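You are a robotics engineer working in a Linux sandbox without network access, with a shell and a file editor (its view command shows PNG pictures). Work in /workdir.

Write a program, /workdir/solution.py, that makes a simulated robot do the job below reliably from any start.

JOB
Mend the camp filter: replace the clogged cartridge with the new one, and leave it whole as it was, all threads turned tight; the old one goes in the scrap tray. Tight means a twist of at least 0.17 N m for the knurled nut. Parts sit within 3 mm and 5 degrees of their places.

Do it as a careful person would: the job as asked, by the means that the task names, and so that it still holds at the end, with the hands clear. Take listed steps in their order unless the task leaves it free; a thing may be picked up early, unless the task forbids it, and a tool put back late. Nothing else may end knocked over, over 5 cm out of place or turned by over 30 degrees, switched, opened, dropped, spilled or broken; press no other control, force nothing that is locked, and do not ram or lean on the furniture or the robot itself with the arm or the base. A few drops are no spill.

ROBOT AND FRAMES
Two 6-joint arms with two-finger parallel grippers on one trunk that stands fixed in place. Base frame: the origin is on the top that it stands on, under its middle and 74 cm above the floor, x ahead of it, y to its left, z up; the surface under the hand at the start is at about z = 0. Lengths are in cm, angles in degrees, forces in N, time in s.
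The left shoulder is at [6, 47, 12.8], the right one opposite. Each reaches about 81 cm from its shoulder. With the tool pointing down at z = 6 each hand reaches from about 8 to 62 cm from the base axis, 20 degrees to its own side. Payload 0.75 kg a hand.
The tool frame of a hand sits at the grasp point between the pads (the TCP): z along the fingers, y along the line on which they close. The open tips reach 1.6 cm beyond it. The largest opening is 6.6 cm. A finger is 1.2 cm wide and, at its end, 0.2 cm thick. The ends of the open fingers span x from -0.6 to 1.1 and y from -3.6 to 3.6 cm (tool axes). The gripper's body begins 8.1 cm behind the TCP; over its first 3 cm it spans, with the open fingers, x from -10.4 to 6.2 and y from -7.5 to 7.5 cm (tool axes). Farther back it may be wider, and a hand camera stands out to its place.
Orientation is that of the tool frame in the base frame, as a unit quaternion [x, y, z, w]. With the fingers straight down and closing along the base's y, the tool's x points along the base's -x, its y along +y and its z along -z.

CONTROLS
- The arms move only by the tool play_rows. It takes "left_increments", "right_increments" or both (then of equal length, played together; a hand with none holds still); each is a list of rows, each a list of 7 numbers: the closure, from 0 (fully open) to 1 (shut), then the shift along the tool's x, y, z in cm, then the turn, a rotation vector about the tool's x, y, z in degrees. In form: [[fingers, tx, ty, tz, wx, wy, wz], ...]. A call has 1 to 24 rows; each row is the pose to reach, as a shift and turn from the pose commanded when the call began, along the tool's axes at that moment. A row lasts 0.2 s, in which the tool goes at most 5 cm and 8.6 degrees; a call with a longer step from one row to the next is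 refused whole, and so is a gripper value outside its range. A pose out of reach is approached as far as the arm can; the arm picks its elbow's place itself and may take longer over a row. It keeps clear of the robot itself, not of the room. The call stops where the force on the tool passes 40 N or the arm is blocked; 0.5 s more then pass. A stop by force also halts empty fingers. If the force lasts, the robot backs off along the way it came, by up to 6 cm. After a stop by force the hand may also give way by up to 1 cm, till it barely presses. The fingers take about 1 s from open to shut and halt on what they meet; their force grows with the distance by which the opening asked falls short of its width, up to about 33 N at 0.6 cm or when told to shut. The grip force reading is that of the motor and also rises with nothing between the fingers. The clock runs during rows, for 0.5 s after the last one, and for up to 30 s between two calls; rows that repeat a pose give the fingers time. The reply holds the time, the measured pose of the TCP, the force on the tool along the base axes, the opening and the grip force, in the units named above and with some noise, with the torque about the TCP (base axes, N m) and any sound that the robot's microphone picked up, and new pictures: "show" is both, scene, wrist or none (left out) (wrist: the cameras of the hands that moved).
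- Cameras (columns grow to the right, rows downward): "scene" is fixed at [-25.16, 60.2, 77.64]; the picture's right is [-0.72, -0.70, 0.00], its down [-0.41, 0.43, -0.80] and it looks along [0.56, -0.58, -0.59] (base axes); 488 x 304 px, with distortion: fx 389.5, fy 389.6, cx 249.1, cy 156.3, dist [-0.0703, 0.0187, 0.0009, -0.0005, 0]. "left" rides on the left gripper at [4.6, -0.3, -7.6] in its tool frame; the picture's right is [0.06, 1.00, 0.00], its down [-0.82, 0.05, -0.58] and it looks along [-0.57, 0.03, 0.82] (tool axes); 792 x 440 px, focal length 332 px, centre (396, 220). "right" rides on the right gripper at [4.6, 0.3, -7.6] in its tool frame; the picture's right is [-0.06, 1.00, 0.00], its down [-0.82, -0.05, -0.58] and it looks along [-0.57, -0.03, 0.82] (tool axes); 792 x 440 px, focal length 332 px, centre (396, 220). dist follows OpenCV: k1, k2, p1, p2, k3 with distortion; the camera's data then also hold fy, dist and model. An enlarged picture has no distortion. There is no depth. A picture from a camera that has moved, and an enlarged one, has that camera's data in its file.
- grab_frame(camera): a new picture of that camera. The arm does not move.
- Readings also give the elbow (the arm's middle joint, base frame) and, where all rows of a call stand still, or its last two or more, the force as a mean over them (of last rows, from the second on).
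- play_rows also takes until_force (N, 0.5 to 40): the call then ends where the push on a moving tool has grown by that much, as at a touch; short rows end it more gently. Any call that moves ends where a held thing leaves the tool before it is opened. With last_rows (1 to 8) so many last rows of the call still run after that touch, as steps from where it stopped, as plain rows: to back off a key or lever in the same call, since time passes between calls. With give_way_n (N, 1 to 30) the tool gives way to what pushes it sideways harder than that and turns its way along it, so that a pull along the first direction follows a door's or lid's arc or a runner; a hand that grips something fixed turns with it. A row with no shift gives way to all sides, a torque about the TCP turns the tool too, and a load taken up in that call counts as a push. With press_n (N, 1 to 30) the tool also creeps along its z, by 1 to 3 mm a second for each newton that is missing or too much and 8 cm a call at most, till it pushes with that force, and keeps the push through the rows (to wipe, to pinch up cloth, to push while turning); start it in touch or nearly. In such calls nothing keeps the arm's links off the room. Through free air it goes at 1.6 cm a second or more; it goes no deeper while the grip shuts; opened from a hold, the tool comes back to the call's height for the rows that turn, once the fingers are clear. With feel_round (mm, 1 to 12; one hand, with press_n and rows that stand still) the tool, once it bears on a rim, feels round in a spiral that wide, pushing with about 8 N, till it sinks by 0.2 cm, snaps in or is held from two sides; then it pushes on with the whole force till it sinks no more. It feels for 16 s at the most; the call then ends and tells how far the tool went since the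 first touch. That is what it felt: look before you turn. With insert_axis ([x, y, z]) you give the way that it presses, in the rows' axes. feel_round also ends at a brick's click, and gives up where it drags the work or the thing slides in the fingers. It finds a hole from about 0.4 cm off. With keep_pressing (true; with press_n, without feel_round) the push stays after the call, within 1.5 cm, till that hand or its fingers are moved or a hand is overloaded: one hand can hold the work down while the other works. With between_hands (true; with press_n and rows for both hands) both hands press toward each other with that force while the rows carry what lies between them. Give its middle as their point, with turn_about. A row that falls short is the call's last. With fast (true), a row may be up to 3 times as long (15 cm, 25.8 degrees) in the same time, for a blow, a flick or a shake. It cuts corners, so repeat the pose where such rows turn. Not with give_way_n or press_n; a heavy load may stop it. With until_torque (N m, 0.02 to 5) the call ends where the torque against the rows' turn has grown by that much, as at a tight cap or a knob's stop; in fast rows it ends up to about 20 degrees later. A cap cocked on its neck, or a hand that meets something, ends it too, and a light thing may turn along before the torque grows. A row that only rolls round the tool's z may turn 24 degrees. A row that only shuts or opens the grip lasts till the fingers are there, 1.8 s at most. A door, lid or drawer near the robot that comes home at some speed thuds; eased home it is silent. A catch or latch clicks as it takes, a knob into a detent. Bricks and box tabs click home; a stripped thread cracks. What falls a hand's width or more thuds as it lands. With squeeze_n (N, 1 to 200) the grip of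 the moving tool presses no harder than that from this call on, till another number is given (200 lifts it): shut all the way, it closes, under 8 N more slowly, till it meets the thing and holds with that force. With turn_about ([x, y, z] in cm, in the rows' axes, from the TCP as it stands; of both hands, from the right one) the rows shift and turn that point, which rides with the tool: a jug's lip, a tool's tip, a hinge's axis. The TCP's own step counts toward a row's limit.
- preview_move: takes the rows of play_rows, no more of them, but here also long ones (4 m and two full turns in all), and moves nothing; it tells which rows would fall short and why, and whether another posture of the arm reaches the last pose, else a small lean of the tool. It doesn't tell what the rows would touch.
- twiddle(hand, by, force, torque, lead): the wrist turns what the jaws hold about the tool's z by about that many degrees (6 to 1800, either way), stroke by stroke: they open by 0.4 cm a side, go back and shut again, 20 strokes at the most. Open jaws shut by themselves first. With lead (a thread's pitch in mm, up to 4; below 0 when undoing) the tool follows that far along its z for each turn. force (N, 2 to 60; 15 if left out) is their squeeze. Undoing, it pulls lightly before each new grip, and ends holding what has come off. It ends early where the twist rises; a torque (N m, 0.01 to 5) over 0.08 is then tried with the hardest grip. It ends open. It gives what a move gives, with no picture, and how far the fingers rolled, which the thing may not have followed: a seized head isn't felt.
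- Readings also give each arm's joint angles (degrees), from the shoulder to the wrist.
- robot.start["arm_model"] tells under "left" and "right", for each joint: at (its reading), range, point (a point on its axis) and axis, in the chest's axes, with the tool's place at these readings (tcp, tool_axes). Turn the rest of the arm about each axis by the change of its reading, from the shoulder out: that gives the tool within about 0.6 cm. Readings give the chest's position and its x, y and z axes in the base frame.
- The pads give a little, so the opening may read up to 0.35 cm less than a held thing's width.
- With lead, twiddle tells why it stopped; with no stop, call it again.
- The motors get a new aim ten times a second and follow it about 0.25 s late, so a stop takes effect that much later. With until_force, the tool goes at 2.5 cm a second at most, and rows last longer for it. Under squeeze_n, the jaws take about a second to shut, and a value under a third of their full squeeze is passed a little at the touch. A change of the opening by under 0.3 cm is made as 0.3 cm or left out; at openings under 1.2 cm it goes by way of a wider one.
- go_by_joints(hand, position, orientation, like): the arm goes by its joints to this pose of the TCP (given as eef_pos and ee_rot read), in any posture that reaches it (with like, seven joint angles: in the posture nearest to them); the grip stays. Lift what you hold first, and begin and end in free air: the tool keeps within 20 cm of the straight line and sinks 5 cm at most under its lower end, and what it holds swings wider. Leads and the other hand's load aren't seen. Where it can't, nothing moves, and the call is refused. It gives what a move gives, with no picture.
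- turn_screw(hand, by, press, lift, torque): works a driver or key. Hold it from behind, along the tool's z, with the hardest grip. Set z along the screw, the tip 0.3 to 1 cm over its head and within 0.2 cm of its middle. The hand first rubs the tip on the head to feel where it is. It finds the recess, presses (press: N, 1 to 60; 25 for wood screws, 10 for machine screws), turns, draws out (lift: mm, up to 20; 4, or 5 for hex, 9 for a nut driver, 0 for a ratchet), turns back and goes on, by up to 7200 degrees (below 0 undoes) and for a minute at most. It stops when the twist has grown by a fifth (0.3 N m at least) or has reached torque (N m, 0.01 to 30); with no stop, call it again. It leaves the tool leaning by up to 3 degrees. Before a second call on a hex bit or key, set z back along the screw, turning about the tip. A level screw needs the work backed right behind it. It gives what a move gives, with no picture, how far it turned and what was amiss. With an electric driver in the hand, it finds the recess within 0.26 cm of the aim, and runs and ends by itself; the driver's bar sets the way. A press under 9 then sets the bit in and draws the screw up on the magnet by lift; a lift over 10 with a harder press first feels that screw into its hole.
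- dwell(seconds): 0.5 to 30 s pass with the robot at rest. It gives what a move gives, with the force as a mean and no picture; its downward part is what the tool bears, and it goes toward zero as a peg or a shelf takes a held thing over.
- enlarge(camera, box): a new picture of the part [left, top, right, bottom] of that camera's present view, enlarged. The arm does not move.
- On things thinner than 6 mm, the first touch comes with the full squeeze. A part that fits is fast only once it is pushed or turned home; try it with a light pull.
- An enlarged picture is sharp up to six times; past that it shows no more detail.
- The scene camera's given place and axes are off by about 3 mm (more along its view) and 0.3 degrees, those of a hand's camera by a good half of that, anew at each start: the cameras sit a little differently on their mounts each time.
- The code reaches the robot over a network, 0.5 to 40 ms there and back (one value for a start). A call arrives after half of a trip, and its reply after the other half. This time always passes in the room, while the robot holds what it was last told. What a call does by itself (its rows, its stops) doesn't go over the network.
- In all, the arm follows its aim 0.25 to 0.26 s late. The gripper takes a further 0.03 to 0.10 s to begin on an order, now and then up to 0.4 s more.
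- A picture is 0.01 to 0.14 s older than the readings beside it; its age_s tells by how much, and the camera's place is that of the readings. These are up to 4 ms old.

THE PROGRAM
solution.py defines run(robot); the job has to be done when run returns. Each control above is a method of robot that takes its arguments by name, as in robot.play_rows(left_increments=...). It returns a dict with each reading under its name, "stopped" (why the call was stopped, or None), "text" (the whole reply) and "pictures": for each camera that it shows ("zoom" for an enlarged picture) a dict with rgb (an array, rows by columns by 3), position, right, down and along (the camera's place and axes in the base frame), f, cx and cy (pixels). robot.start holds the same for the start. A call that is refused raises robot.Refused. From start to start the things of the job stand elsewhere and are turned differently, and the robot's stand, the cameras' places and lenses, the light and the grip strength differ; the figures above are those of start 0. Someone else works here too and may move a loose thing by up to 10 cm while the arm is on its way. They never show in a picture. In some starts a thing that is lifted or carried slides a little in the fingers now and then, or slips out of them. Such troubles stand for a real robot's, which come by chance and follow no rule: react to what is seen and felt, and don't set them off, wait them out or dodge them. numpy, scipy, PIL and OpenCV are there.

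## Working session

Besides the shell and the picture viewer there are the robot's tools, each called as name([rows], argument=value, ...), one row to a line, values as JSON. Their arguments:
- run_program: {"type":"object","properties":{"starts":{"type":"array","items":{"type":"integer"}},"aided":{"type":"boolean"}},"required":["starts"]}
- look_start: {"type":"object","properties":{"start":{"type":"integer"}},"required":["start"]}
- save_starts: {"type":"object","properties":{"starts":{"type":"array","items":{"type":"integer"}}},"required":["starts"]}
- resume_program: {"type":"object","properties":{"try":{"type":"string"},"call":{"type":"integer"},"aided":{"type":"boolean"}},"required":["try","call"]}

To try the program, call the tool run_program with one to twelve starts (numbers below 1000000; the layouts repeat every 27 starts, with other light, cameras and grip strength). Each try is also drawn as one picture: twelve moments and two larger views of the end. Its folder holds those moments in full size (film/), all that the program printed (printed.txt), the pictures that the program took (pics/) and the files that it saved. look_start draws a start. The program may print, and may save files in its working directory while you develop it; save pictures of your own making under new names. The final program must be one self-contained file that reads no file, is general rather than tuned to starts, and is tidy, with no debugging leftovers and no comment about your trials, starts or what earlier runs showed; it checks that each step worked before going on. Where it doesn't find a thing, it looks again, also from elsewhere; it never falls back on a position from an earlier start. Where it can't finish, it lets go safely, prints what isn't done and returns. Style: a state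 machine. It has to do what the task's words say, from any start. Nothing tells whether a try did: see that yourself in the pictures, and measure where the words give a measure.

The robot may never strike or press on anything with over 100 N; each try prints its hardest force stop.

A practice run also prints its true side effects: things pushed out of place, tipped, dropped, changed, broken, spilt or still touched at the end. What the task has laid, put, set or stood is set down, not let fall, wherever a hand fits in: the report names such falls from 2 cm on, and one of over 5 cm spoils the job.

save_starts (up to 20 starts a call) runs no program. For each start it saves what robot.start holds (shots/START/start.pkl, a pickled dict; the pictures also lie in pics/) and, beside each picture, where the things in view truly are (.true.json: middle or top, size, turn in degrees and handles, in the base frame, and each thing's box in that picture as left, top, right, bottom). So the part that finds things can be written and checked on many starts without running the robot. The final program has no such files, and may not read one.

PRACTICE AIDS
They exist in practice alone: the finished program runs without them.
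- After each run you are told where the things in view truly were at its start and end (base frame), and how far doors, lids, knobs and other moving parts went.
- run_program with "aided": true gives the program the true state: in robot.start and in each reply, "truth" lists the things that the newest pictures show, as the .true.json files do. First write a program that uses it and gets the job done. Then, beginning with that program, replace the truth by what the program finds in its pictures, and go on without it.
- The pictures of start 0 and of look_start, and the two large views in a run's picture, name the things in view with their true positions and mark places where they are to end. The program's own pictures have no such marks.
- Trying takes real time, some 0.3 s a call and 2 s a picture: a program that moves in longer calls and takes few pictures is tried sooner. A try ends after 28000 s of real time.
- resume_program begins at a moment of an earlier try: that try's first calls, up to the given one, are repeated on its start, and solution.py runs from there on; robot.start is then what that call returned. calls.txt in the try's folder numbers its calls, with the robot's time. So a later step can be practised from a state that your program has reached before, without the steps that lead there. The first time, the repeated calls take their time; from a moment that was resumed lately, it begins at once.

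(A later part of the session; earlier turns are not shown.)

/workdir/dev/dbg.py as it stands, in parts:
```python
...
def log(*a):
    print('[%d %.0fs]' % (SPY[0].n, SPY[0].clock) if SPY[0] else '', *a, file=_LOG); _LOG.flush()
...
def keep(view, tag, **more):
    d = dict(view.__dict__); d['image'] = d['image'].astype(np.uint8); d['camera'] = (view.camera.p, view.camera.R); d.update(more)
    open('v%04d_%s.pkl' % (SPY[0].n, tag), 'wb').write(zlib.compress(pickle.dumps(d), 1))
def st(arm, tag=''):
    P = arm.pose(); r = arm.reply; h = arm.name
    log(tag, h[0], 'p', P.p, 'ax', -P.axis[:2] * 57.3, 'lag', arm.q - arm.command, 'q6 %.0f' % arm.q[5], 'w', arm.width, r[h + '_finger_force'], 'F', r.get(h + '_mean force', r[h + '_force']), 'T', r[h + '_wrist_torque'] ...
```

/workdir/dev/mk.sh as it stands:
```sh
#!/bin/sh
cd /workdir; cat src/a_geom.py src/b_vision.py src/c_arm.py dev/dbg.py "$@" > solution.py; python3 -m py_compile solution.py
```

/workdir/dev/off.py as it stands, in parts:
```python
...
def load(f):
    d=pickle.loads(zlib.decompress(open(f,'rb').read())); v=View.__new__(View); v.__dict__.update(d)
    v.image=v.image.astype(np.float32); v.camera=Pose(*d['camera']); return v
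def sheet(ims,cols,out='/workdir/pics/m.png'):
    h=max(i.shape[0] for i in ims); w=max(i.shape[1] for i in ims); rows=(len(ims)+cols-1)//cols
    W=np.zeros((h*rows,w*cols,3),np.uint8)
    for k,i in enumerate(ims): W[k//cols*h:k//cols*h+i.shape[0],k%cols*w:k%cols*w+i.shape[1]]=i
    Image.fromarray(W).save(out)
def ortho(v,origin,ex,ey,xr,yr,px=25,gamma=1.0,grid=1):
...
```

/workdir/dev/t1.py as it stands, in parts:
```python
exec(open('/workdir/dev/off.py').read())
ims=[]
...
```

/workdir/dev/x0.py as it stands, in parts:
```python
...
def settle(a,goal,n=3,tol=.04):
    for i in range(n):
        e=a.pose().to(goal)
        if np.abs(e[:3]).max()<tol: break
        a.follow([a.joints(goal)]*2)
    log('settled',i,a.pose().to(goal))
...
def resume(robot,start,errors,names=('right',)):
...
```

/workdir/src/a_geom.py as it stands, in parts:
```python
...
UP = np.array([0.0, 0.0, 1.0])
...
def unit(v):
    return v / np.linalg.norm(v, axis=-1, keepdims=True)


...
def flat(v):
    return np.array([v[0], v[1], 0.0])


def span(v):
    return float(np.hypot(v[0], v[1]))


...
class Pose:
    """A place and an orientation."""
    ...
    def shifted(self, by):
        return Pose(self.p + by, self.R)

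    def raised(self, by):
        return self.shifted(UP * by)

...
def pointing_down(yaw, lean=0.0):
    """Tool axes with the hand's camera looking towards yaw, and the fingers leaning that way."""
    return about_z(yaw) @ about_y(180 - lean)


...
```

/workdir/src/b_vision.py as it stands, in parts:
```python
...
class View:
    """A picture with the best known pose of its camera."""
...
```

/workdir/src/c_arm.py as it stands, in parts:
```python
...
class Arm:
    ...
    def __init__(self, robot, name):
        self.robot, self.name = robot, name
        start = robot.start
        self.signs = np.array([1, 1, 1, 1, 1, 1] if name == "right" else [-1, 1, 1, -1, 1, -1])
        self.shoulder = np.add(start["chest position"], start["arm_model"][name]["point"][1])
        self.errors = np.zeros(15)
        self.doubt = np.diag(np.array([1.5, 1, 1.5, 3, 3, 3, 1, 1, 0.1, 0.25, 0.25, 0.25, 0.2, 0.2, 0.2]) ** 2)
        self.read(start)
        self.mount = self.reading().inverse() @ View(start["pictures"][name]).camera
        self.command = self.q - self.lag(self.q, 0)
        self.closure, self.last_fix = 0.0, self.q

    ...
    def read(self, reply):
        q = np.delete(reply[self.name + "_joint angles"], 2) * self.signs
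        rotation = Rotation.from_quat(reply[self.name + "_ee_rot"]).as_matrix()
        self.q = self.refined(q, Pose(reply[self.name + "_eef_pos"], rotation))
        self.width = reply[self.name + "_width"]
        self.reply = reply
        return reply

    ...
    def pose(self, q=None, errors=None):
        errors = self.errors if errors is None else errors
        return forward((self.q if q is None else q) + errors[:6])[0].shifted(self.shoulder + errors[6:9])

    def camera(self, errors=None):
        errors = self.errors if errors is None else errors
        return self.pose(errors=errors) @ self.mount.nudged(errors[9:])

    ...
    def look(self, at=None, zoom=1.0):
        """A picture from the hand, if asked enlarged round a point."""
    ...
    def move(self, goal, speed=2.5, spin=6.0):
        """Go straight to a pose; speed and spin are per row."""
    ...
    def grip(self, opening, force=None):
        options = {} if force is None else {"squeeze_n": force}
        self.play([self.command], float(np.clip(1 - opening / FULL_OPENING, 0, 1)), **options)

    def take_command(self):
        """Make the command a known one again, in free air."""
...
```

```bash
cd /workdir && cat > dev/e11.py <<'EOF'
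ERR={'right':[-0.943,0.686,-1.026,-0.734,2.44,0.597,0.062,0.052,0.057,-0.185,0.111,0.048,0.106,0.335,0.174],'left':[-0.86,0.4,-0.6,3.24,1.11,2.39]+[0]*9}
def run(robot):
    robot,arms=resume(robot,8,ERR,('right','left')); a=arms['right']; l=arms['left']; l.take_command()
    C=np.array([31.92,-10,0])
    l.move(Pose([18,30,36],pointing_down(-60,20))); l.move(Pose([16,16,30],pointing_down(-85,55)))
    def survey(tag,z,zoom=3):
        a.move(Pose(C+[-4,-8,25],pointing_down(60,5))); keep(a.look(C+[0,0,z],zoom),tag)
        a.move(Pose(C+[-14,-8,max(z+5,14)],pointing_down(30,30))); keep(a.look(C+[0,0,z],zoom),tag)
        a.move(Pose(C+[-9,-8,24],pointing_down(60,5)))
    def take(name,tip,opening,lift,spot,foot,yaw=60,force=12,lean=0,show=70):
        G=Pose(C+[0,0,tip+1.58],pointing_down(yaw,lean)); G=G.shifted(-G.R[:,0]*.25)
        a.move(Pose(flat(G.p)+[0,0,24],G.R)); a.grip(opening); a.move(G.raised(2)); a.move(G,speed=.5); settle(a,G); keep(a.look(),name+'_pre')
        a.grip(0,force); st(a,name); keep(a.look(),name+'_grip')
        a.move(G.raised(2),speed=.3); st(a,'lifted'); a.move(G.raised(lift)); keep(a.look(),name+'_up'); log(robot.truth)
        if show:
            a.move(Pose([22,-22,26],pointing_down(yaw,lean))); a.move(Pose([20,-16,28],pointing_down(95,show)))
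            keep(l.look(a.pose()([0,0,1.58+tip-foot]),5),name+'_under'); a.move(Pose([22,-22,26],pointing_down(yaw,lean)))
        P=Pose(np.add(spot,[0,0,G.p[2]-foot]),G.R)
        a.move(Pose(flat(P.p)+[0,0,max(24,P.p[2]+10)],P.R)); a.move(P.raised(1.5)); a.move(P.raised(-.1),speed=.3); a.grip(opening); a.move(P.raised(4)); keep(a.look(P.p*[1,1,0]+[0,0,tip-foot],2.5),name+'_parked'); a.move(Pose(flat(P.p)+[0,0,24],P.R))
    survey('yoke',17.5,2)
    take('yoke',17.2,4.5,4,[11,-24,0],17,yaw=90)
    survey('dome',16)
    take('dome',15.9,4.5,13.5,[46,-42,0],3,lean=10,show=0,force=20)
    survey('stack',12,2)
    take('strainer',14.2,6.2,7,[24,-22,0],14)
    survey('block',14)
    take('block',12.8,6.2,8,[22,-34,0],11.6)
    survey('ring',11.5)
    take('ring',10.95,5.6,10,[28,-38,0],10.8,force=6)
    survey('cartridge',11)
    take('cartridge',9.7,6,16,[36,-34,0],3.8)
    survey('boss',4)
    a.move(Pose(C+[-1,-2,14],pointing_down(60))); keep(a.look(C+[0,0,4],2.5),'boss')
    a.move(Pose(C+[-1,-2,24],pointing_down(60))); a.take_command(); log(robot.truth)
EOF
dev/mk.sh dev/x0.py dev/e11.py
```

```text
(no output)
```

resume_program(try="016_start8", call=175, aided=true)

```text
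start 8: the program crashed; ended at 508 s after 179 calls; force stops 1, the hardest at 40 N; side effects: wf base is still touched; picture: runs/017_start8/film.png
truly, at the start (base frame, cm): new cartridge middle [31.0, -28.6, 4.3], turned -55.0 degrees; carbon block middle [32.0, -10.0, 13.2], turned -90.0 degrees; strainer disc middle [32.0, -10.0, 14.5], turned -90.0 degrees; filter dome middle [32.0, -10.0, 10.0], turned -90.0 degrees; yoke bar middle [32.0, -10.0, 17.5], turned -90.0 degrees; knurled nut middle [32.0, -4.8, 18.8], turned -90.0 degrees; knurled nut middle [32.0, -15.2, 18.8], turned -90.0 degrees; clogged cartridge middle [32.0, -10.0, 8.1], turned -90.0 degrees; scrap top [33.0, 17.0, 0.4], turned -90.0 degrees; filter base middle [32.0, -10.0, 9.4], turned -90.0 degrees; filter leaflet middle [53.9, 24.2, 13.3], turned -96.0 degrees; scrap tray middle [33.0, 17.0, 1.3], turned -90.0 degrees
truly, at the end (base frame, cm): new cartridge middle [31.0, -28.6, 4.3], turned -55.0 degrees; seal ring middle [27.9, -38.1, 0.4], turned -89.0 degrees; carbon block middle [22.0, -34.2, 1.6], turned -89.0 degrees; strainer disc middle [23.6, -22.1, 0.5], turned -89.0 degrees; filter dome middle [46.9, -39.1, 7.0], turned -88.0 degrees; yoke bar middle [11.1, -24.7, 0.5], turned -89.0 degrees; knurled nut middle [16.0, -26.2, 0.9], turned -68.0 degrees; knurled nut middle [16.0, -22.2, 0.9], turned -56.0 degrees; clogged cartridge middle [36.1, -34.1, 4.3], turned -89.0 degrees; scrap top [33.0, 17.0, 0.4], turned -90.0 degrees; filter base middle [33.0, -9.7, 9.6], turned -88.0 degrees; scrap tray middle [33.0, 17.0, 1.3], turned -90.0 degrees; filter leaflet middle [53.9, 24.2, 13.3], turned -96.0 degrees
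Traceback (most recent call last):
  File "solution.py", line 661, in run
    a.move(Pose(C+[-1,-2,14],pointing_down(60))); keep(a.look(C+[0,0,4],2.5),'boss')
    ~~~~~~^^^^^^^^^^^^^^^^^^^^^^^^^^^^^^^^^^^^^^
  File "solution.py", line 526, in move
    self.follow(path)
    ~~~~~~~~~~~^^^^^^
  File "solution.py", line 514, in follow
    self.play([q - self.lag(q, way) for q, way in zip(path[1:], ways)], **options)
    ~~~~~~~~~^^^^^^^^^^^^^^^^^^^^^^^^^^^^^^^^^^^^^^^^^^^^^^^^^^^^^^^^^^^^^^^^^^^^^
  File "solution.py", line 508, in play
    raise Trouble(f"the {self.name} arm was stopped: {reply['stopped']}")
<run_path>.Trouble: the right arm was stopped: stopped in row 7 (right hand): the force on the tool passed its limit at 40 N (the readings are from after the stop); the commanded pose is now the measured one
```

```bash
cd /workdir && cut -c1-200 runs/017_start8/log.txt | grep -v "{'"; ls runs/017_start8/*.pkl | xargs -n1 basename | tr '\n' ' '
```

```text
[15 275s] settled 2 [-0.1  -0.05  0.08 -0.    0.13 -0.1 ]
[17 277s] yoke r p [32.07 -9.75 18.7 ] ax [-0.22  0.05] lag [-0.06  1.38  0.34 -0.21 -0.17 -0.08] q6 -35 w 2.56 9.7 F [2.24, 3.19, 0.68] T [-0.07, 0.2, 0.07]
[19 280s] lifted r p [32.01 -9.87 20.76] ax [0.14 0.05] lag [-0.19  1.06  0.93  0.02 -0.2  -0.31] q6 -36 w 2.56 10.0 F [-6.8, -9.9, -8.5] T [0.3, -0.18, 0.02]
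[44 315s] settled 2 [-0.07  0.    0.14  0.08  0.16 -0.04]
[46 316s] dome r p [32.16 -9.86 17.4 ] ax [-5.11 -8.48] lag [-0.1   1.24  0.49 -0.18 -0.17 -0.15] q6 -6 w 2.71 19.0 F [1.71, 1.15, -1.01] T [-0.14, -0.22, -0.02]
[48 319s] lifted r p [32.06 -9.88 19.25] ax [-4.73 -8.31] lag [-0.1   1.73  1.11 -0.01 -0.29 -0.26] q6 -6 w 2.69 19.6 F [-1.1, -1.0, -7.4] T [0.17, -0.23, -0.04]
[69 348s] settled 2 [-0.04  0.03  0.15  0.09  0.02  0.01]
[71 350s] strainer r p [32.04 -9.81 15.63] ax [0.11 0.02] lag [-0.05  1.31  0.57  0.07 -0.17 -0.03] q6 -6 w 4.35 9.3 F [3.23, 5.02, 0.18] T [0.2, -0.03, 0.0]
[73 352s] lifted r p [32.06 -9.84 17.57] ax [0.12 0.25] lag [-0.02  1.74  1.06 -0.02 -0.33 -0.02] q6 -6 w 4.35 10.5 F [0.8, 1.4, -5.1] T [0.07, -0.11, -0.03]
[98 388s] settled 2 [0.01 0.02 0.06 0.11 0.07 0.01]
[100 390s] block r p [32.04 -9.81 14.32] ax [-0.07  0.1 ] lag [ 0.04  1.26  0.48 -0.12 -0.07  0.07] q6 -5 w 4.28 9.4 F [1.84, 1.89, 0.11] T [0.09, 0.02, 0.05]
[102 392s] lifted r p [32.01 -9.81 16.32] ax [-0.02 -0.04] lag [ 0.05  1.73  1.15 -0.03 -0.51  0.01] q6 -6 w 4.28 9.3 F [-3.6, -2.7, -7.9] T [0.24, -0.2, 0.0]
[127 430s] settled 2 [-0.01  0.03  0.05  0.    0.04 -0.02]
[129 432s] ring r p [32.11 -9.86 12.47] ax [-0.18  0.12] lag [-0.03  1.23  0.54 -0.22 -0.15 -0.03] q6 -6 w 3.76 6.8 F [1.92, 1.93, 0.34] T [-0.19, 0.19, 0.04]
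[131 434s] lifted r p [32.02 -9.79 14.49] ax [0.12 0.04] lag [ 0.    2.12  0.89  0.01 -0.24  0.05] q6 -5 w 3.76 6.9 F [-2.4, -1.8, -8.2] T [0.25, -0.21, 0.0]
[156 472s] settled 2 [ 0.01 -0.04  0.16 -0.02 -0.07 -0.03]
[158 474s] cartridge r p [32.08 -9.78 11.14] ax [-0.01 -0.  ] lag [-0.03  1.37  0.47 -0.   -0.21 -0.05] q6 -6 w 4.12 9.8 F [-0.62, -1.22, -1.96] T [0.12, 0.01, 0.01]
[160 477s] lifted r p [32.03 -9.8  13.21] ax [0.17 0.14] lag [-0.    2.53  0.82  0.06 -0.14 -0.04] q6 -6 w 4.12 9.8 F [4.1, 7.4, -3.6] T [-0.31, 0.12, -0.01]
[179 508s]   ROBOT: play_rows stopped in row 7 (right hand): the force on the tool passed its limit at 40 N (the readings are from after the stop); the commanded pose is now the measured one ['stops s
v0005_yoke.pkl v0007_yoke.pkl v0016_yoke_pre.pkl v0018_yoke_grip.pkl v0021_yoke_up.pkl v0024_yoke_under.pkl v0031_yoke_parked.pkl v0034_dome.pkl v0036_dome.pkl v0045_dome_pre.pkl v0047_dome_grip.pkl v0050_dome_up.pkl v0056_dome_parked.pkl v0059_stack.pkl v0061_stack.pkl v0070_strainer_pre.pkl v0072_strainer_grip.pkl v0075_strainer_up.pkl v0078_strainer_under.pkl v0085_strainer_parked.pkl v0088_block.pkl v0090_block.pkl v0099_block_pre.pkl v0101_block_grip.pkl v0104_block_up.pkl v0107_block_under.pkl v0114_block_parked.pkl v0117_ring.pkl v0119_ring.pkl v0128_ring_pre.pkl v0130_ring_grip.pkl v0133_ring_up.pkl v0136_ring_under.pkl v0143_ring_parked.pkl v0146_cartridge.pkl v0148_cartridge.pkl v0157_cartridge_pre.pkl v0159_cartridge_grip.pkl v0162_cartridge_up.pkl v0165_cartridge_under.pkl v0172_cartridge_parked.pkl v0175_boss.pkl v0177_boss.pkl 
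```

```bash
cd /workdir && cat > dev/sh.py <<'EOF'
exec(open('/workdir/dev/off.py').read())
# usage: sh.py cols scale gamma files...
cols,scale,gamma=int(sys.argv[1]),float(sys.argv[2]),float(sys.argv[3]); ims=[]
for f in sys.argv[4:]:
    v=load(f); im=(255*(v.image/255)**gamma).astype(np.uint8)
    im=cv2.resize(im,None,fx=scale,fy=scale,interpolation=cv2.INTER_AREA if scale<1 else cv2.INTER_CUBIC)
    cv2.putText(im,os.path.basename(f)[1:-4],(4,14),0,.45,(255,0,255),1); ims.append(im)
sheet(ims,cols)
EOF
R=runs/017_start8; python3 dev/sh.py 3 .8 .8 $R/v0007* $R/v0018* $R/v0024* $R/v0031* $R/v0034* $R/v0036* $R/v0047* $R/v0050* $R/v0056* $R/v0059* $R/v0061* $R/v0072*
```

```text
(no output)
```

View /workdir/pics/m.png

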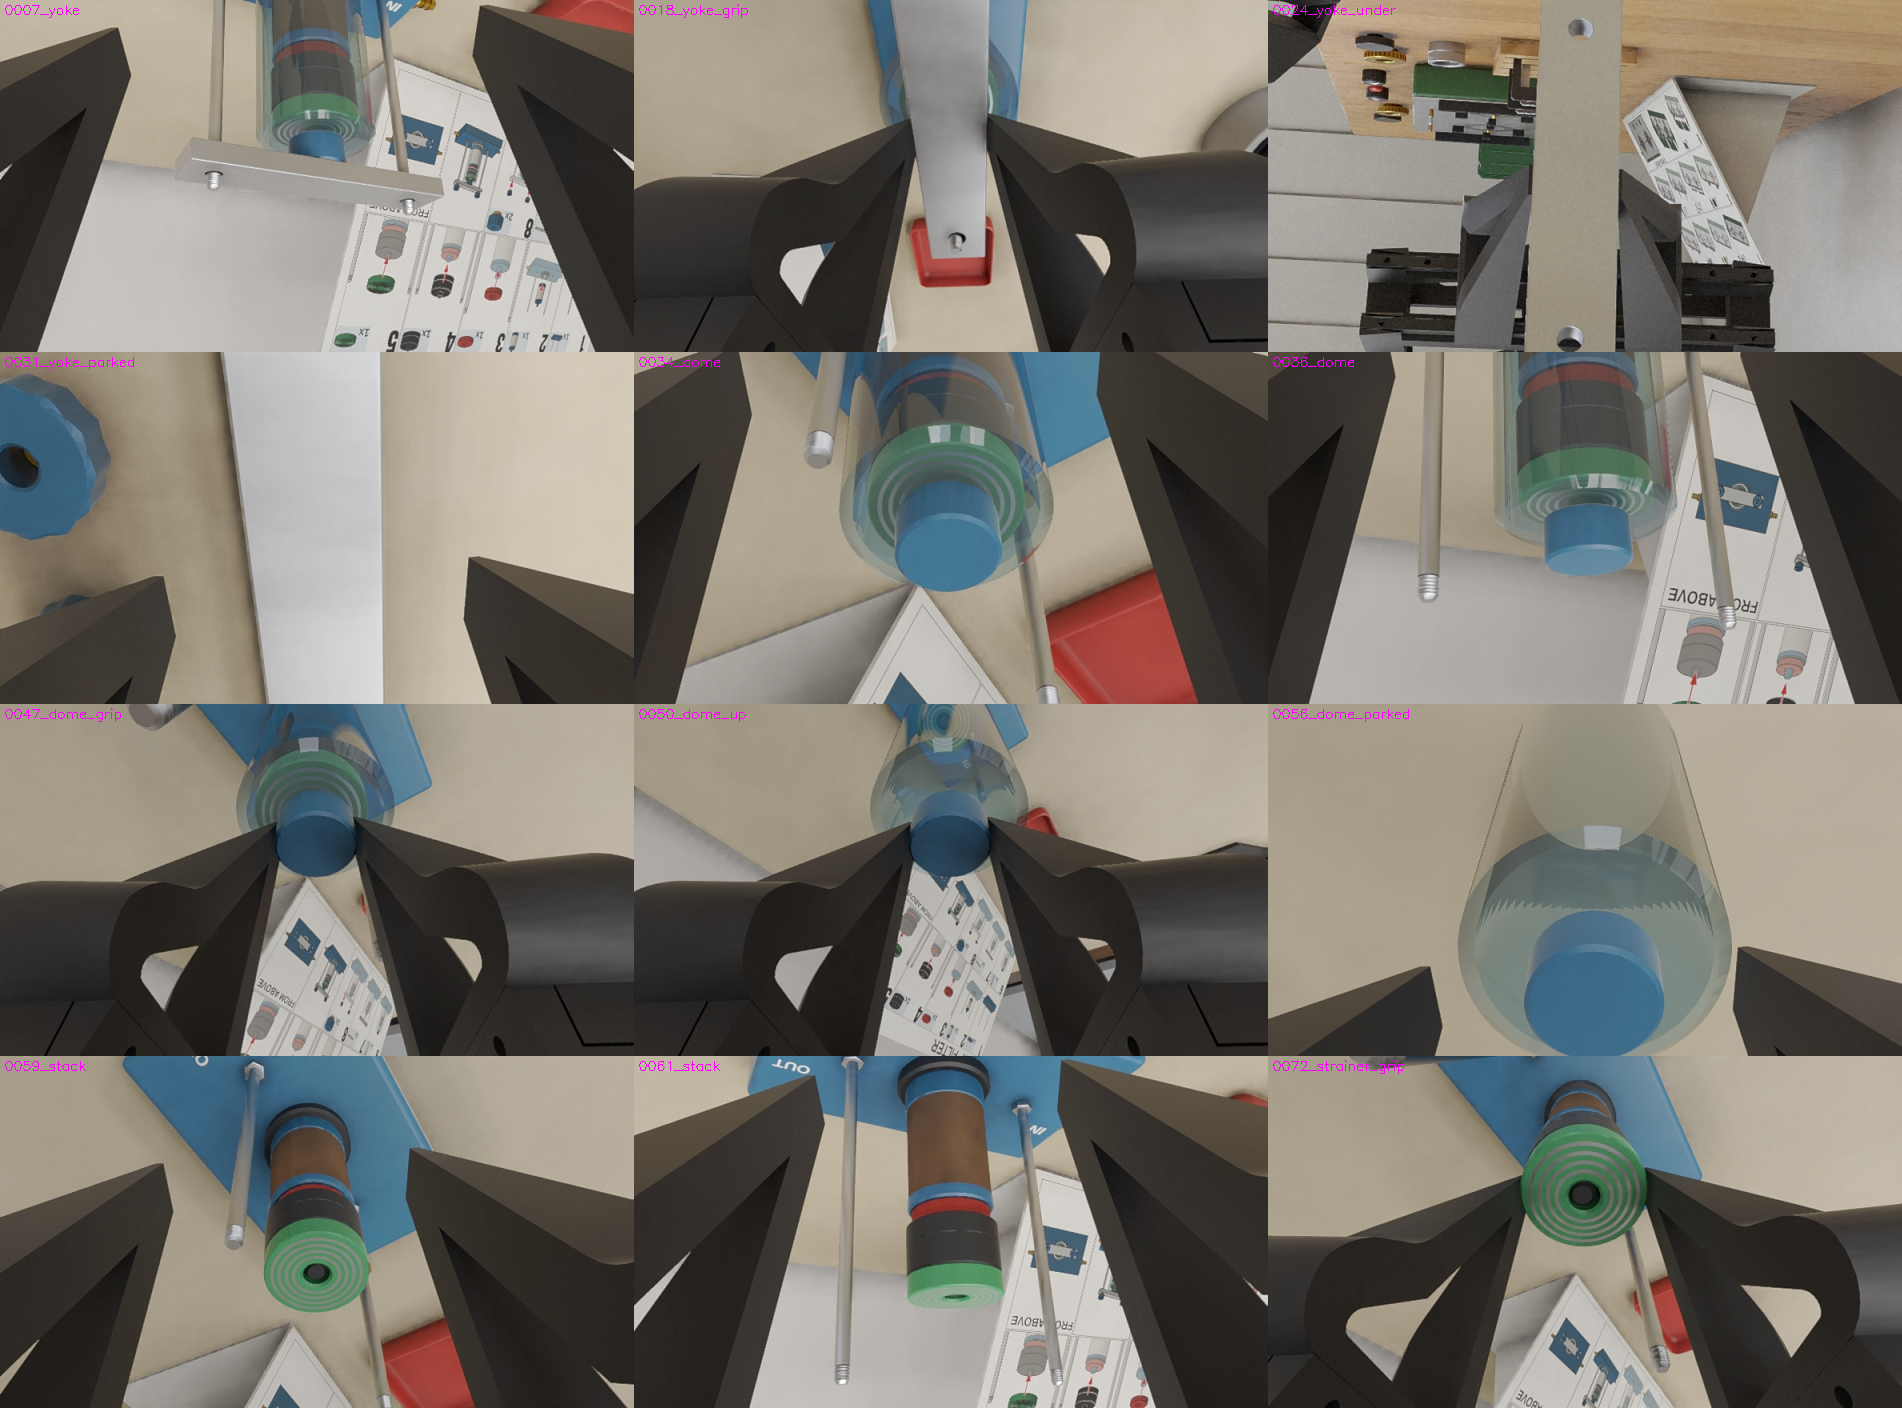

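```bash
cd /workdir && R=runs/017_start8; python3 dev/sh.py 3 .8 .7 $R/v0078* $R/v0085* $R/v0088* $R/v0090* $R/v0101* $R/v0107* $R/v0114* $R/v0117* $R/v0119* $R/v0130* $R/v0136* $R/v0143* $R/v0146* $R/v0148* $R/v0159* $R/v0165* $R/v0175* $R/v0177*
```

```text
(no output)
```

View /workdir/pics/m.png

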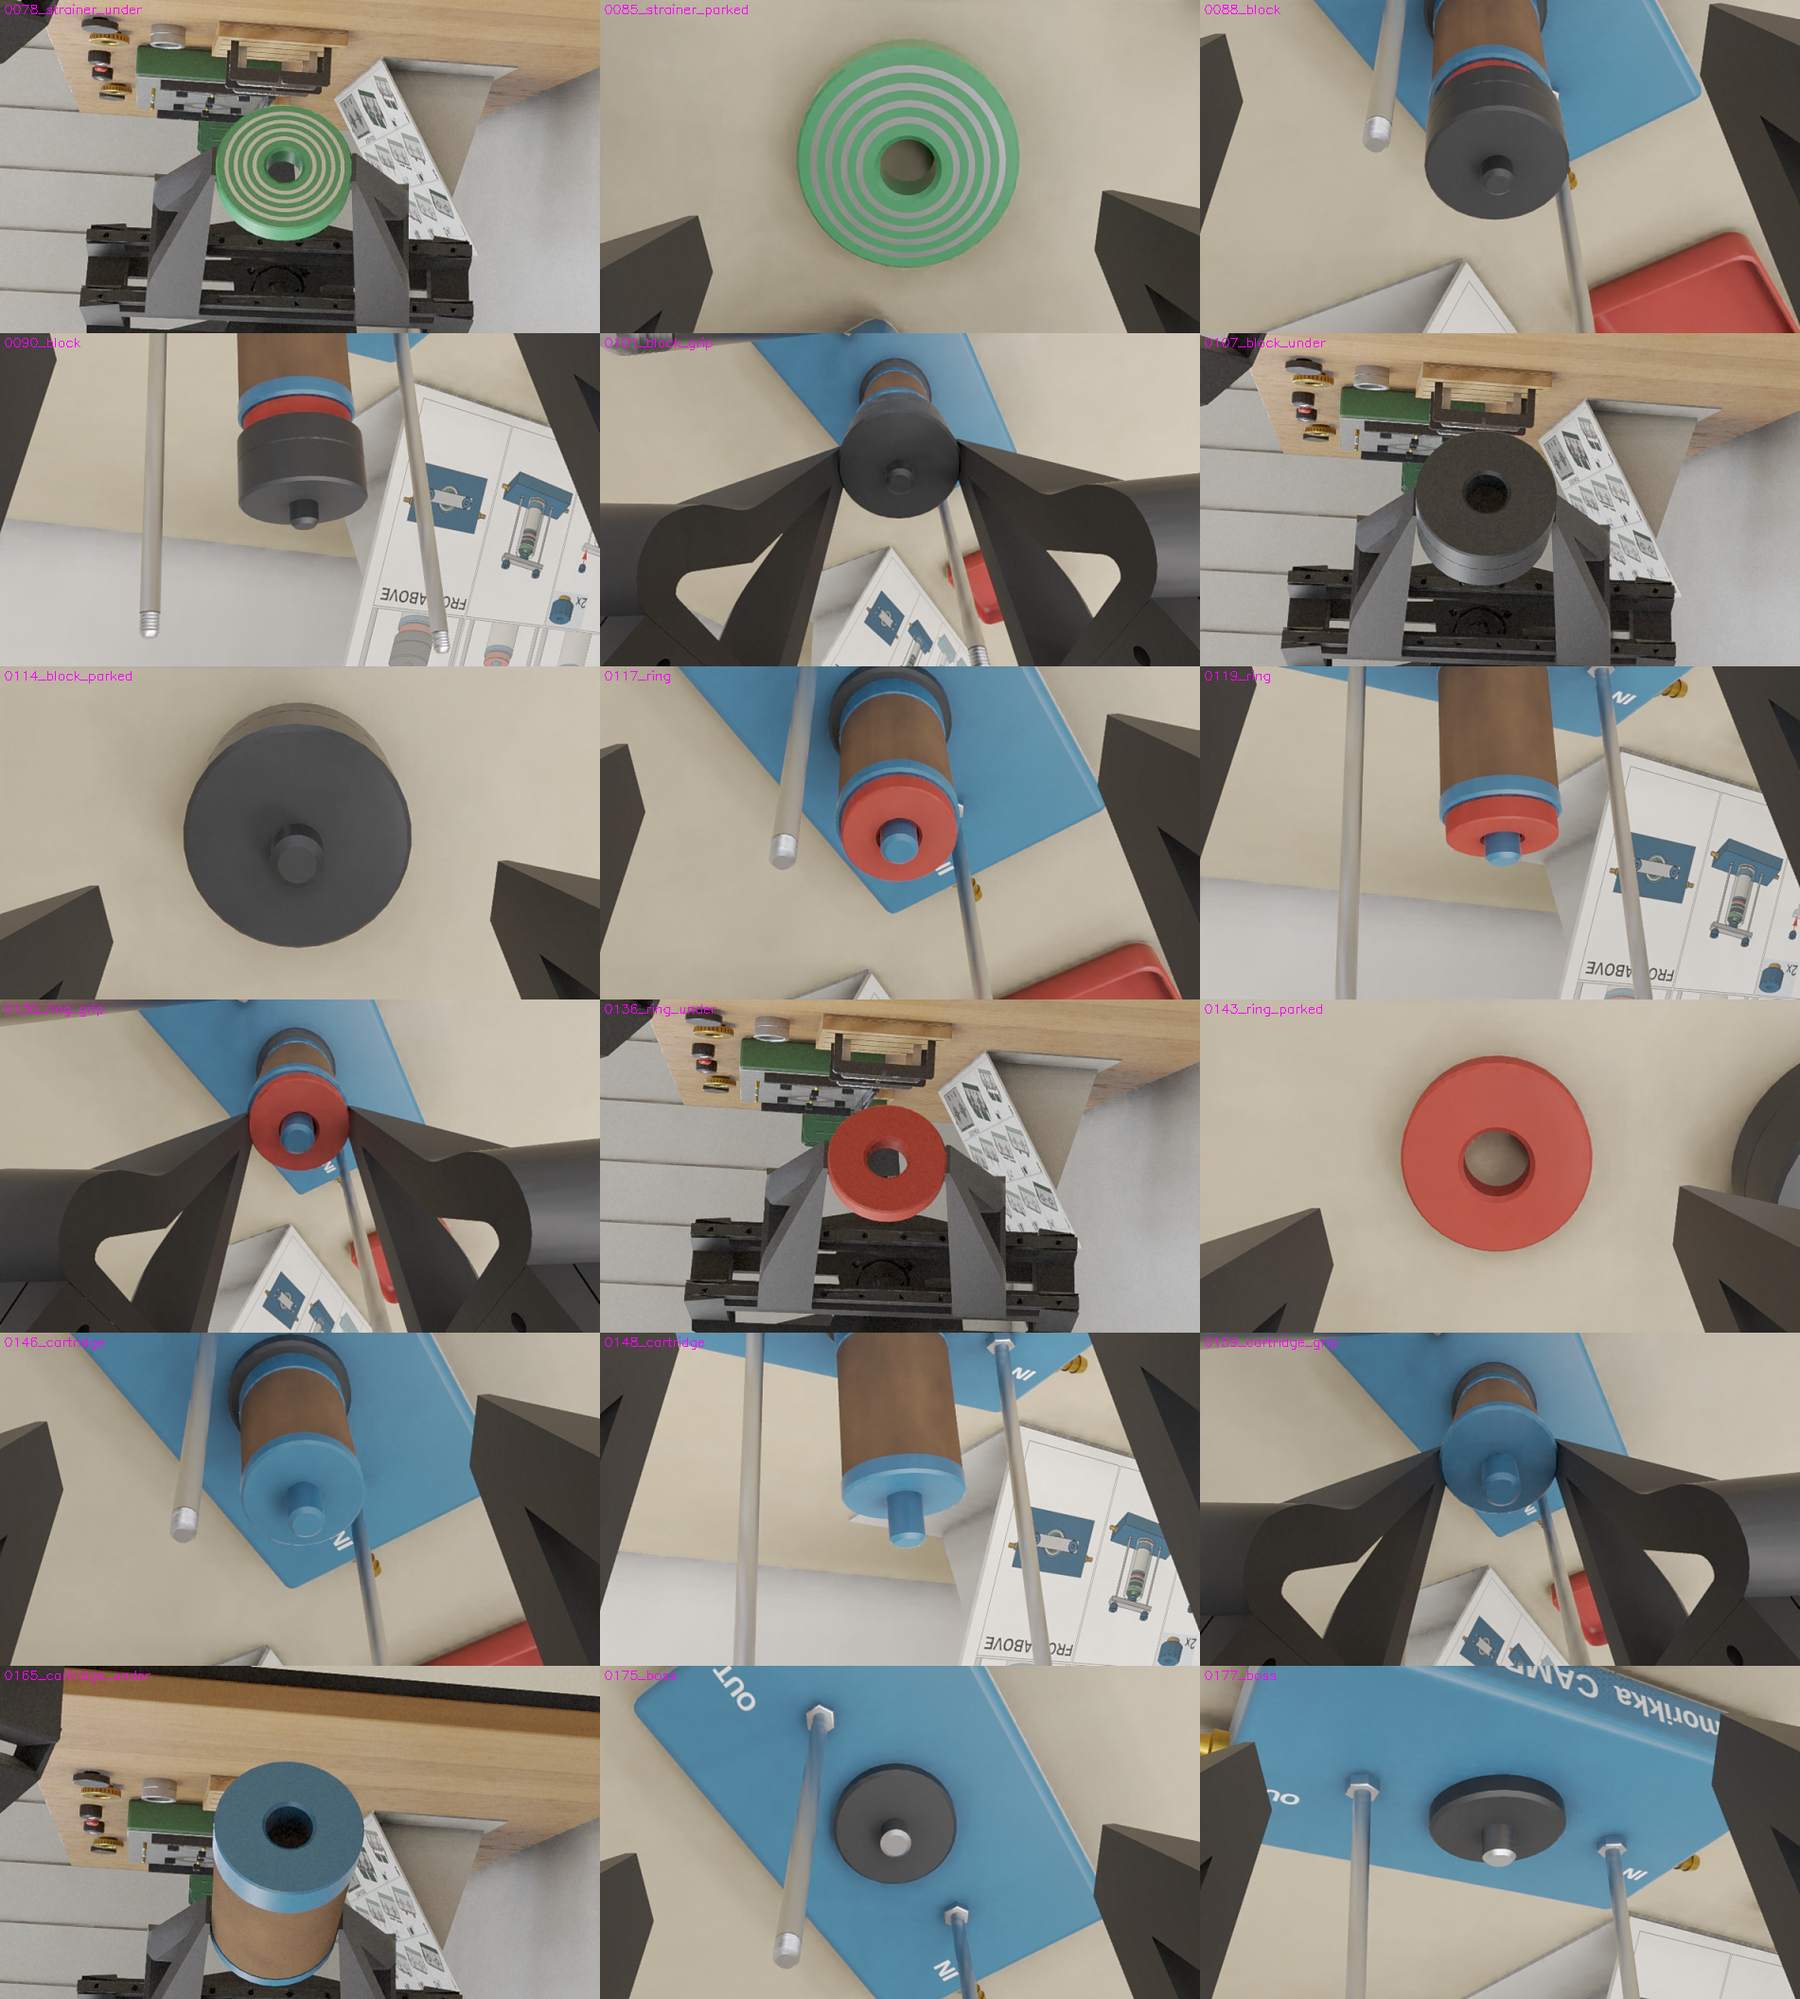

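```bash
cd /workdir && python3 - <<'EOF'
import re,ast
for l in open('runs/017_start8/log.txt'):
    if "{'" in l:
        d=ast.literal_eval(l[l.index("{'"):]); print(l[:12],[(k,d[k][0]['centre']) for k in ('filter dome','yoke bar','filter base')])
EOF
cat > dev/t2.py <<'EOF'
exec(open('/workdir/dev/off.py').read())
R='/workdir/runs/017_start8/'; ims=[]
C=np.array([31.95,-9.9,0])
for n,zr in (('v0007_yoke',(14,20)),('v0036_dome',(13.5,19.5)),('v0061_stack',(10,16)),('v0090_block',(10,16)),('v0119_ring',(8,14)),('v0148_cartridge',(8,14)),('v0177_boss',(1,7))):
    v=load(R+n+'.pkl'); d=unit(flat(C-v.camera.p)); ex=np.cross(d,UP)
    if 'yoke' in n: im=ortho(v,C+[0,-5.2,0],ex,UP,(-4,4),zr,60,.7)
    else: im=ortho(v,C,ex,UP,(-4,4),zr,60,.7)
    cv2.putText(im,'%s top=%s el=%.0f'%(n,zr[1],np.degrees(np.arctan2(v.camera.p[2]-np.mean(zr),span(C-v.camera.p)))),(4,14),0,.45,(255,0,255),1); ims.append(im)
for n,c in (('v0175_boss',[31.95,-9.9,3.8]),('v0085_strainer_parked',[23.8,-22,1.0]),('v0143_ring_parked',[28,-38,.8]),('v0114_block_parked',[22,-34,2.4]),('v0056_dome_parked',[46,-42,14])):
    v=load(R+n+'.pkl'); ims.append(ortho(v,np.array(c),np.eye(3)[0],np.eye(3)[1],(-4,4),(-3,3),60,.7))
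sheet(ims,4)
EOF
python3 dev/t2.py
```

```text
[21 280s] {' [('filter dome', [31.9, -10.0, 10.0]), ('yoke bar', [31.8, -10.1, 21.3]), ('filter base', [31.9, -10.0, 9.4])]
[50 321s] {' [('filter dome', [31.7, -9.9, 23.4]), ('yoke bar', [11.1, -24.7, 0.5]), ('filter base', [31.9, -10.0, 9.4])]
[75 354s] {' [('filter dome', [46.9, -39.1, 7.0]), ('yoke bar', [11.1, -24.7, 0.5]), ('filter base', [31.9, -10.0, 9.4])]
[104 394s] { [('filter dome', [46.9, -39.1, 7.0]), ('yoke bar', [11.1, -24.7, 0.5]), ('filter base', [31.9, -10.0, 9.4])]
[133 435s] { [('filter dome', [46.9, -39.1, 7.0]), ('yoke bar', [11.1, -24.7, 0.5]), ('filter base', [31.9, -10.0, 9.4])]
[162 479s] { [('filter dome', [46.9, -39.1, 7.0]), ('yoke bar', [11.1, -24.7, 0.5]), ('filter base', [31.9, -10.0, 9.4])]
```

View /workdir/pics/m.png

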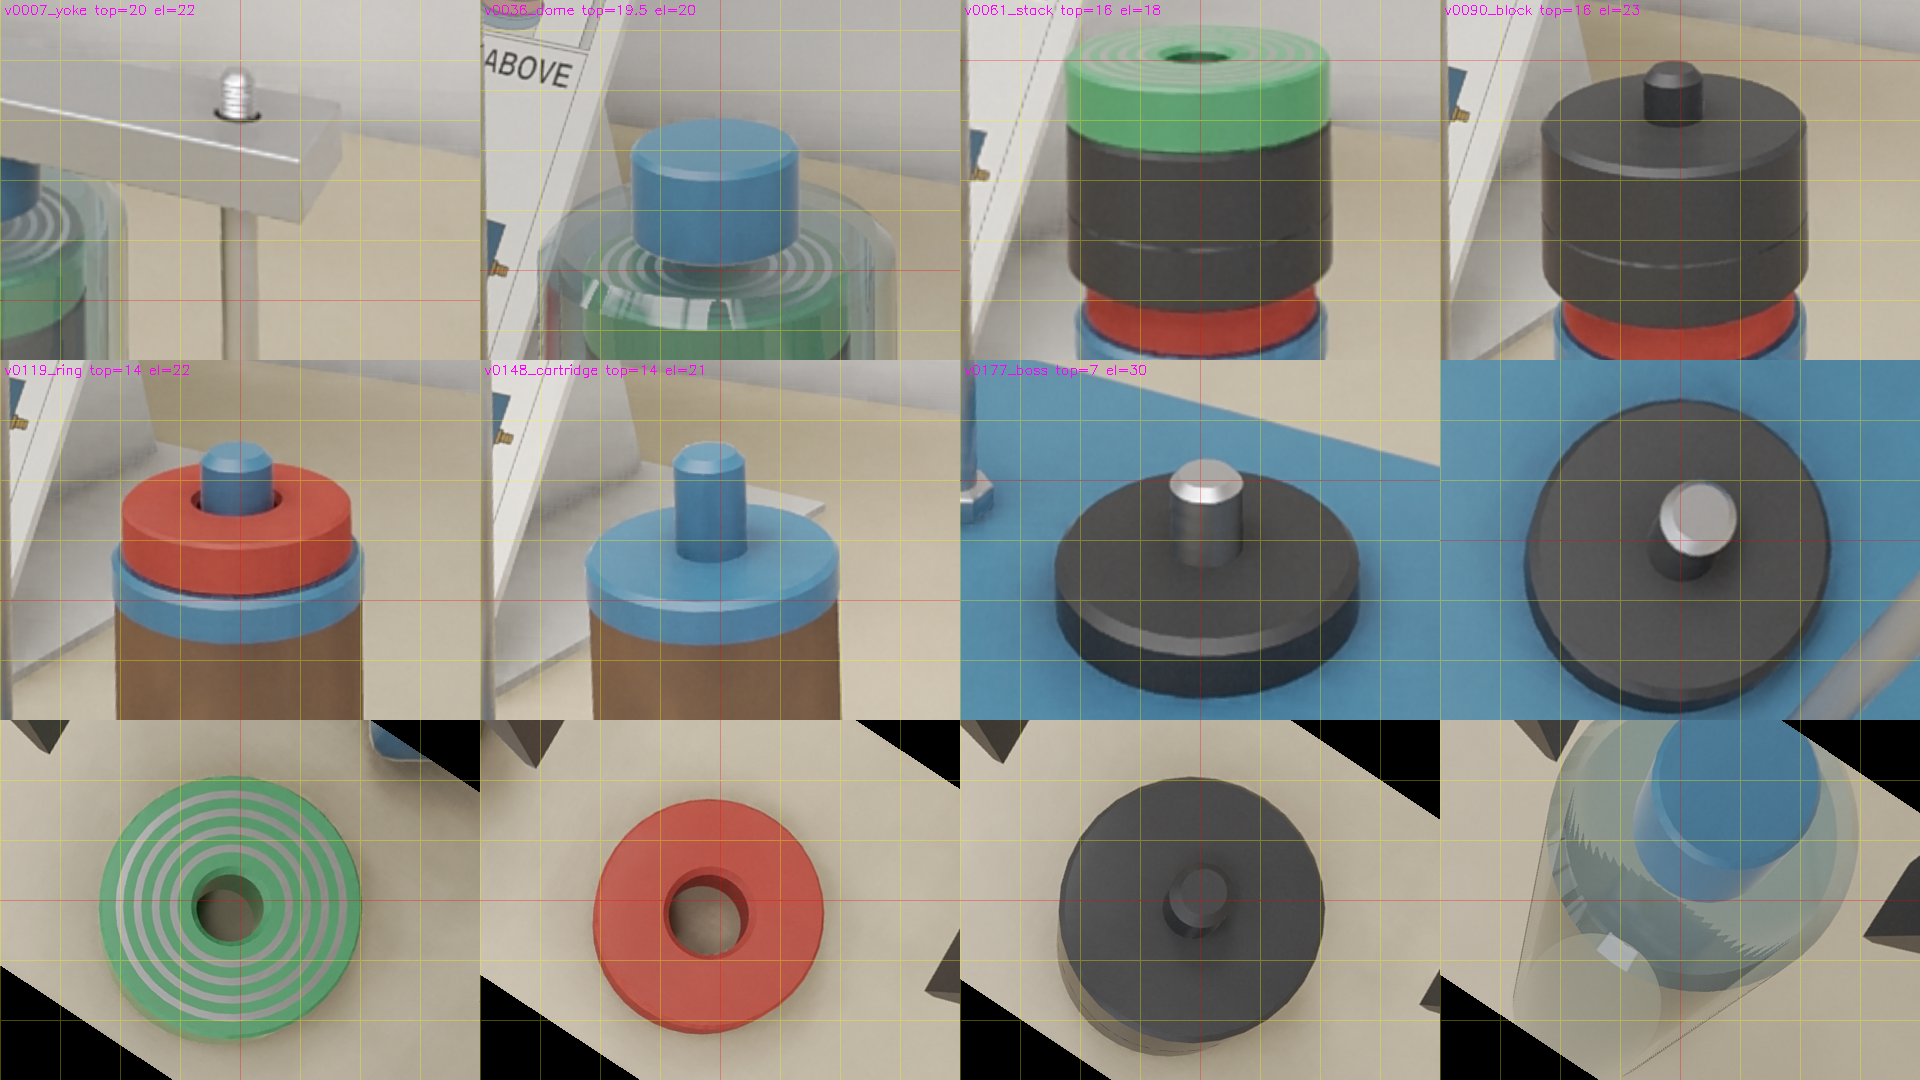

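```bash
cd /workdir && cat > dev/t3.py <<'EOF'
exec(open('/workdir/dev/off.py').read())
import json
ims=[]
for s in range(27):
    T={}
    for c in ('scene','left','right'):
        for t in json.load(open(f'/workdir/shots/{s}/pics/000_{c}.true.json'))['things']: T[t['name']]=t
    S=pickle.load(open(f'/workdir/shots/{s}/start.pkl','rb'))
    g=lambda n:T.get(n,{}).get('centre',[np.nan]*3)[:2]
    print(s,'C',g('filter base'),'new',g('new cartridge'),'rel',np.subtract(g('new cartridge'),g('filter base')),'leaf',g('filter leaflet'),T.get('filter leaflet',{}).get('yaw'),'L',np.round(S['left_eef_pos']),'R',np.round(S['right_eef_pos']),S['chest position'])
    if s in (0,2,5,7,9,13,18,20,21,24):
        p=S['pictures']['scene']; v=View(p)
        ims.append(ortho(v,np.zeros(3),np.array([0,-1,0]),np.array([1,0,0]),(-80,80),(-25,85),2.4,1,10))
sheet(ims,5)
EOF
python3 dev/t3.py
```

```text
0 C [22.0, -10.0] new [27.3, -34.5] rel [  5.3 -24.5] leaf [nan, nan] None L [30. 47. 33.] R [ 28. -22.  33.] [0.01, -0.02, 12.79]
1 C [22.0, -10.0] new [30.4, -37.2] rel [  8.4 -27.2] leaf [46.9, 18.0] -72.0 L [30. 47. 33.] R [ 30. -29.  33.] [0.0, 0.01, 12.78]
2 C [32.0, 5.0] new [32.2, -15.5] rel [  0.2 -20.5] leaf [57.4, 27.6] -84.0 L [27. 22. 33.] R [ 30. -47.  33.] [0.01, 0.01, 12.81]
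3 C [27.0, -5.0] new [31.0, -32.4] rel [  4.  -27.4] leaf [52.5, 16.1] -85.0 L [28.  8. 33.] R [ 29. -20.  35.] [-0.01, 0.01, 12.81]
4 C [22.0, 5.0] new [15.3, -13.3] rel [ -6.7 -18.3] leaf [48.8, 31.4] -84.0 L [28. 21. 35.] R [ 30. -47.  33.] [0.01, 0.01, 12.82]
5 C [37.0, -10.0] new [39.6, -26.6] rel [  2.6 -16.6] leaf [nan, nan] None L [30. 47. 33.] R [ 30. -19.  33.] [-0.01, 0.01, 12.8]
6 C [37.0, -5.0] new [30.4, -24.0] rel [ -6.6 -19. ] leaf [nan, nan] None L [30. 47. 33.] R [ 26. -12.  33.] [-0.0, -0.01, 12.81]
7 C [32.0, 0.0] new [44.2, -12.5] rel [ 12.2 -12.5] leaf [57.0, 30.4] -86.0 L [26. 14. 33.] R [ 30. -47.  33.] [-0.02, -0.01, 12.79]
8 C [32.0, -10.0] new [31.0, -28.6] rel [ -1.  -18.6] leaf [53.9, 24.2] -96.0 L [30. 47. 33.] R [ 29. -20.  33.] [0.01, -0.01, 12.8]
9 C [22.0, -5.0] new [13.2, -23.1] rel [ -8.8 -18.1] leaf [41.9, 27.9] -93.0 L [28.  9. 33.] R [ 29. -21.  33.] [0.03, -0.0, 12.79]
10 C [37.0, -5.0] new [26.5, -32.8] rel [-10.5 -27.8] leaf [61.9, 14.8] -103.0 L [28.  9. 33.] R [ 26. -13.  33.] [-0.03, -0.01, 12.81]
11 C [22.0, -5.0] new [14.2, -32.4] rel [ -7.8 -27.4] leaf [48.7, 14.3] -81.0 L [30. 47. 33.] R [ 30. -20.  33.] [0.01, 0.01, 12.8]
12 C [37.0, -5.0] new [37.7, -22.7] rel [  0.7 -17.7] leaf [nan, nan] None L [27. 10. 33.] R [ 30. -19.  33.] [0.02, -0.0, 12.81]
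13 C [37.0, -5.0] new [43.2, -30.3] rel [  6.2 -25.3] leaf [56.3, 9.8] -94.0 L [27. 10. 33.] R [ 29. -20.  33.] [-0.0, -0.0, 12.81]
14 C [37.0, -15.0] new [31.7, -35.2] rel [ -5.3 -20.2] leaf [nan, nan] None L [30. 47. 33.] R [ 28. -31.  33.] [0.0, -0.01, 12.79]
15 C [32.0, 5.0] new [20.8, -19.5] rel [-11.2 -24.5] leaf [55.3, 36.2] -89.0 L [30. 19. 33.] R [28. -8. 32.] [-0.01, 0.01, 12.8]
16 C [27.0, -15.0] new [9.1, -29.6] rel [-17.9 -14.6] leaf [nan, nan] None L [30. 47. 33.] R [ 30. -38.  33.] [0.0, -0.02, 12.8]
17 C [37.0, -10.0] new [41.3, -28.6] rel [  4.3 -18.6] leaf [nan, nan] None L [30. 47. 33.] R [ 29. -20.  33.] [0.01, -0.0, 12.79]
18 C [27.0, 0.0] new [17.1, -7.7] rel [-9.9 -7.7] leaf [55.8, 16.3] -95.0 L [30. 19. 33.] R [28. -8. 32.] [-0.01, 0.01, 12.8]
19 C [37.0, -5.0] new [24.4, -13.5] rel [-12.6  -8.5] leaf [63.1, 20.3] -87.0 L [26. 13. 33.] R [ 27. -12.  32.] [0.0, -0.01, 12.8]
20 C [37.0, 5.0] new [48.8, -18.1] rel [ 11.8 -23.1] leaf [56.7, 28.3] -95.0 L [30. 20. 33.] R [ 30. -47.  33.] [0.0, 0.0, 12.8]
21 C [27.0, 5.0] new [14.8, -7.4] rel [-12.2 -12.4] leaf [50.0, 31.9] -86.0 L [31. 28. 33.] R [ 30. -47.  33.] [0.01, -0.0, 12.78]
22 C [32.0, -5.0] new [45.3, -18.9] rel [ 13.3 -13.9] leaf [57.0, 8.1] -85.0 L [27.  9. 33.] R [ 26. -12.  33.] [0.0, -0.01, 12.8]
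23 C [27.0, 0.0] new [23.3, -17.7] rel [ -3.7 -17.7] leaf [56.1, 29.8] -83.0 L [30. 19. 33.] R [ 30. -47.  33.] [0.0, 0.0, 12.8]
24 C [32.0, -5.0] new [16.2, -9.1] rel [-15.8  -4.1] leaf [57.5, 27.7] -74.0 L [28.  9. 33.] R [ 26. -13.  33.] [0.01, 0.01, 12.81]
25 C [27.0, 5.0] new [32.1, -14.6] rel [  5.1 -19.6] leaf [53.3, 34.8] -106.0 L [30. 19. 33.] R [ 30. -47.  33.] [-0.0, -0.01, 12.79]
26 C [37.0, -10.0] new [24.1, -17.2] rel [-12.9  -7.2] leaf [nan, nan] None L [28.  9. 33.] R [ 30. -19.  33.] [-0.0, -0.02, 12.82]
```

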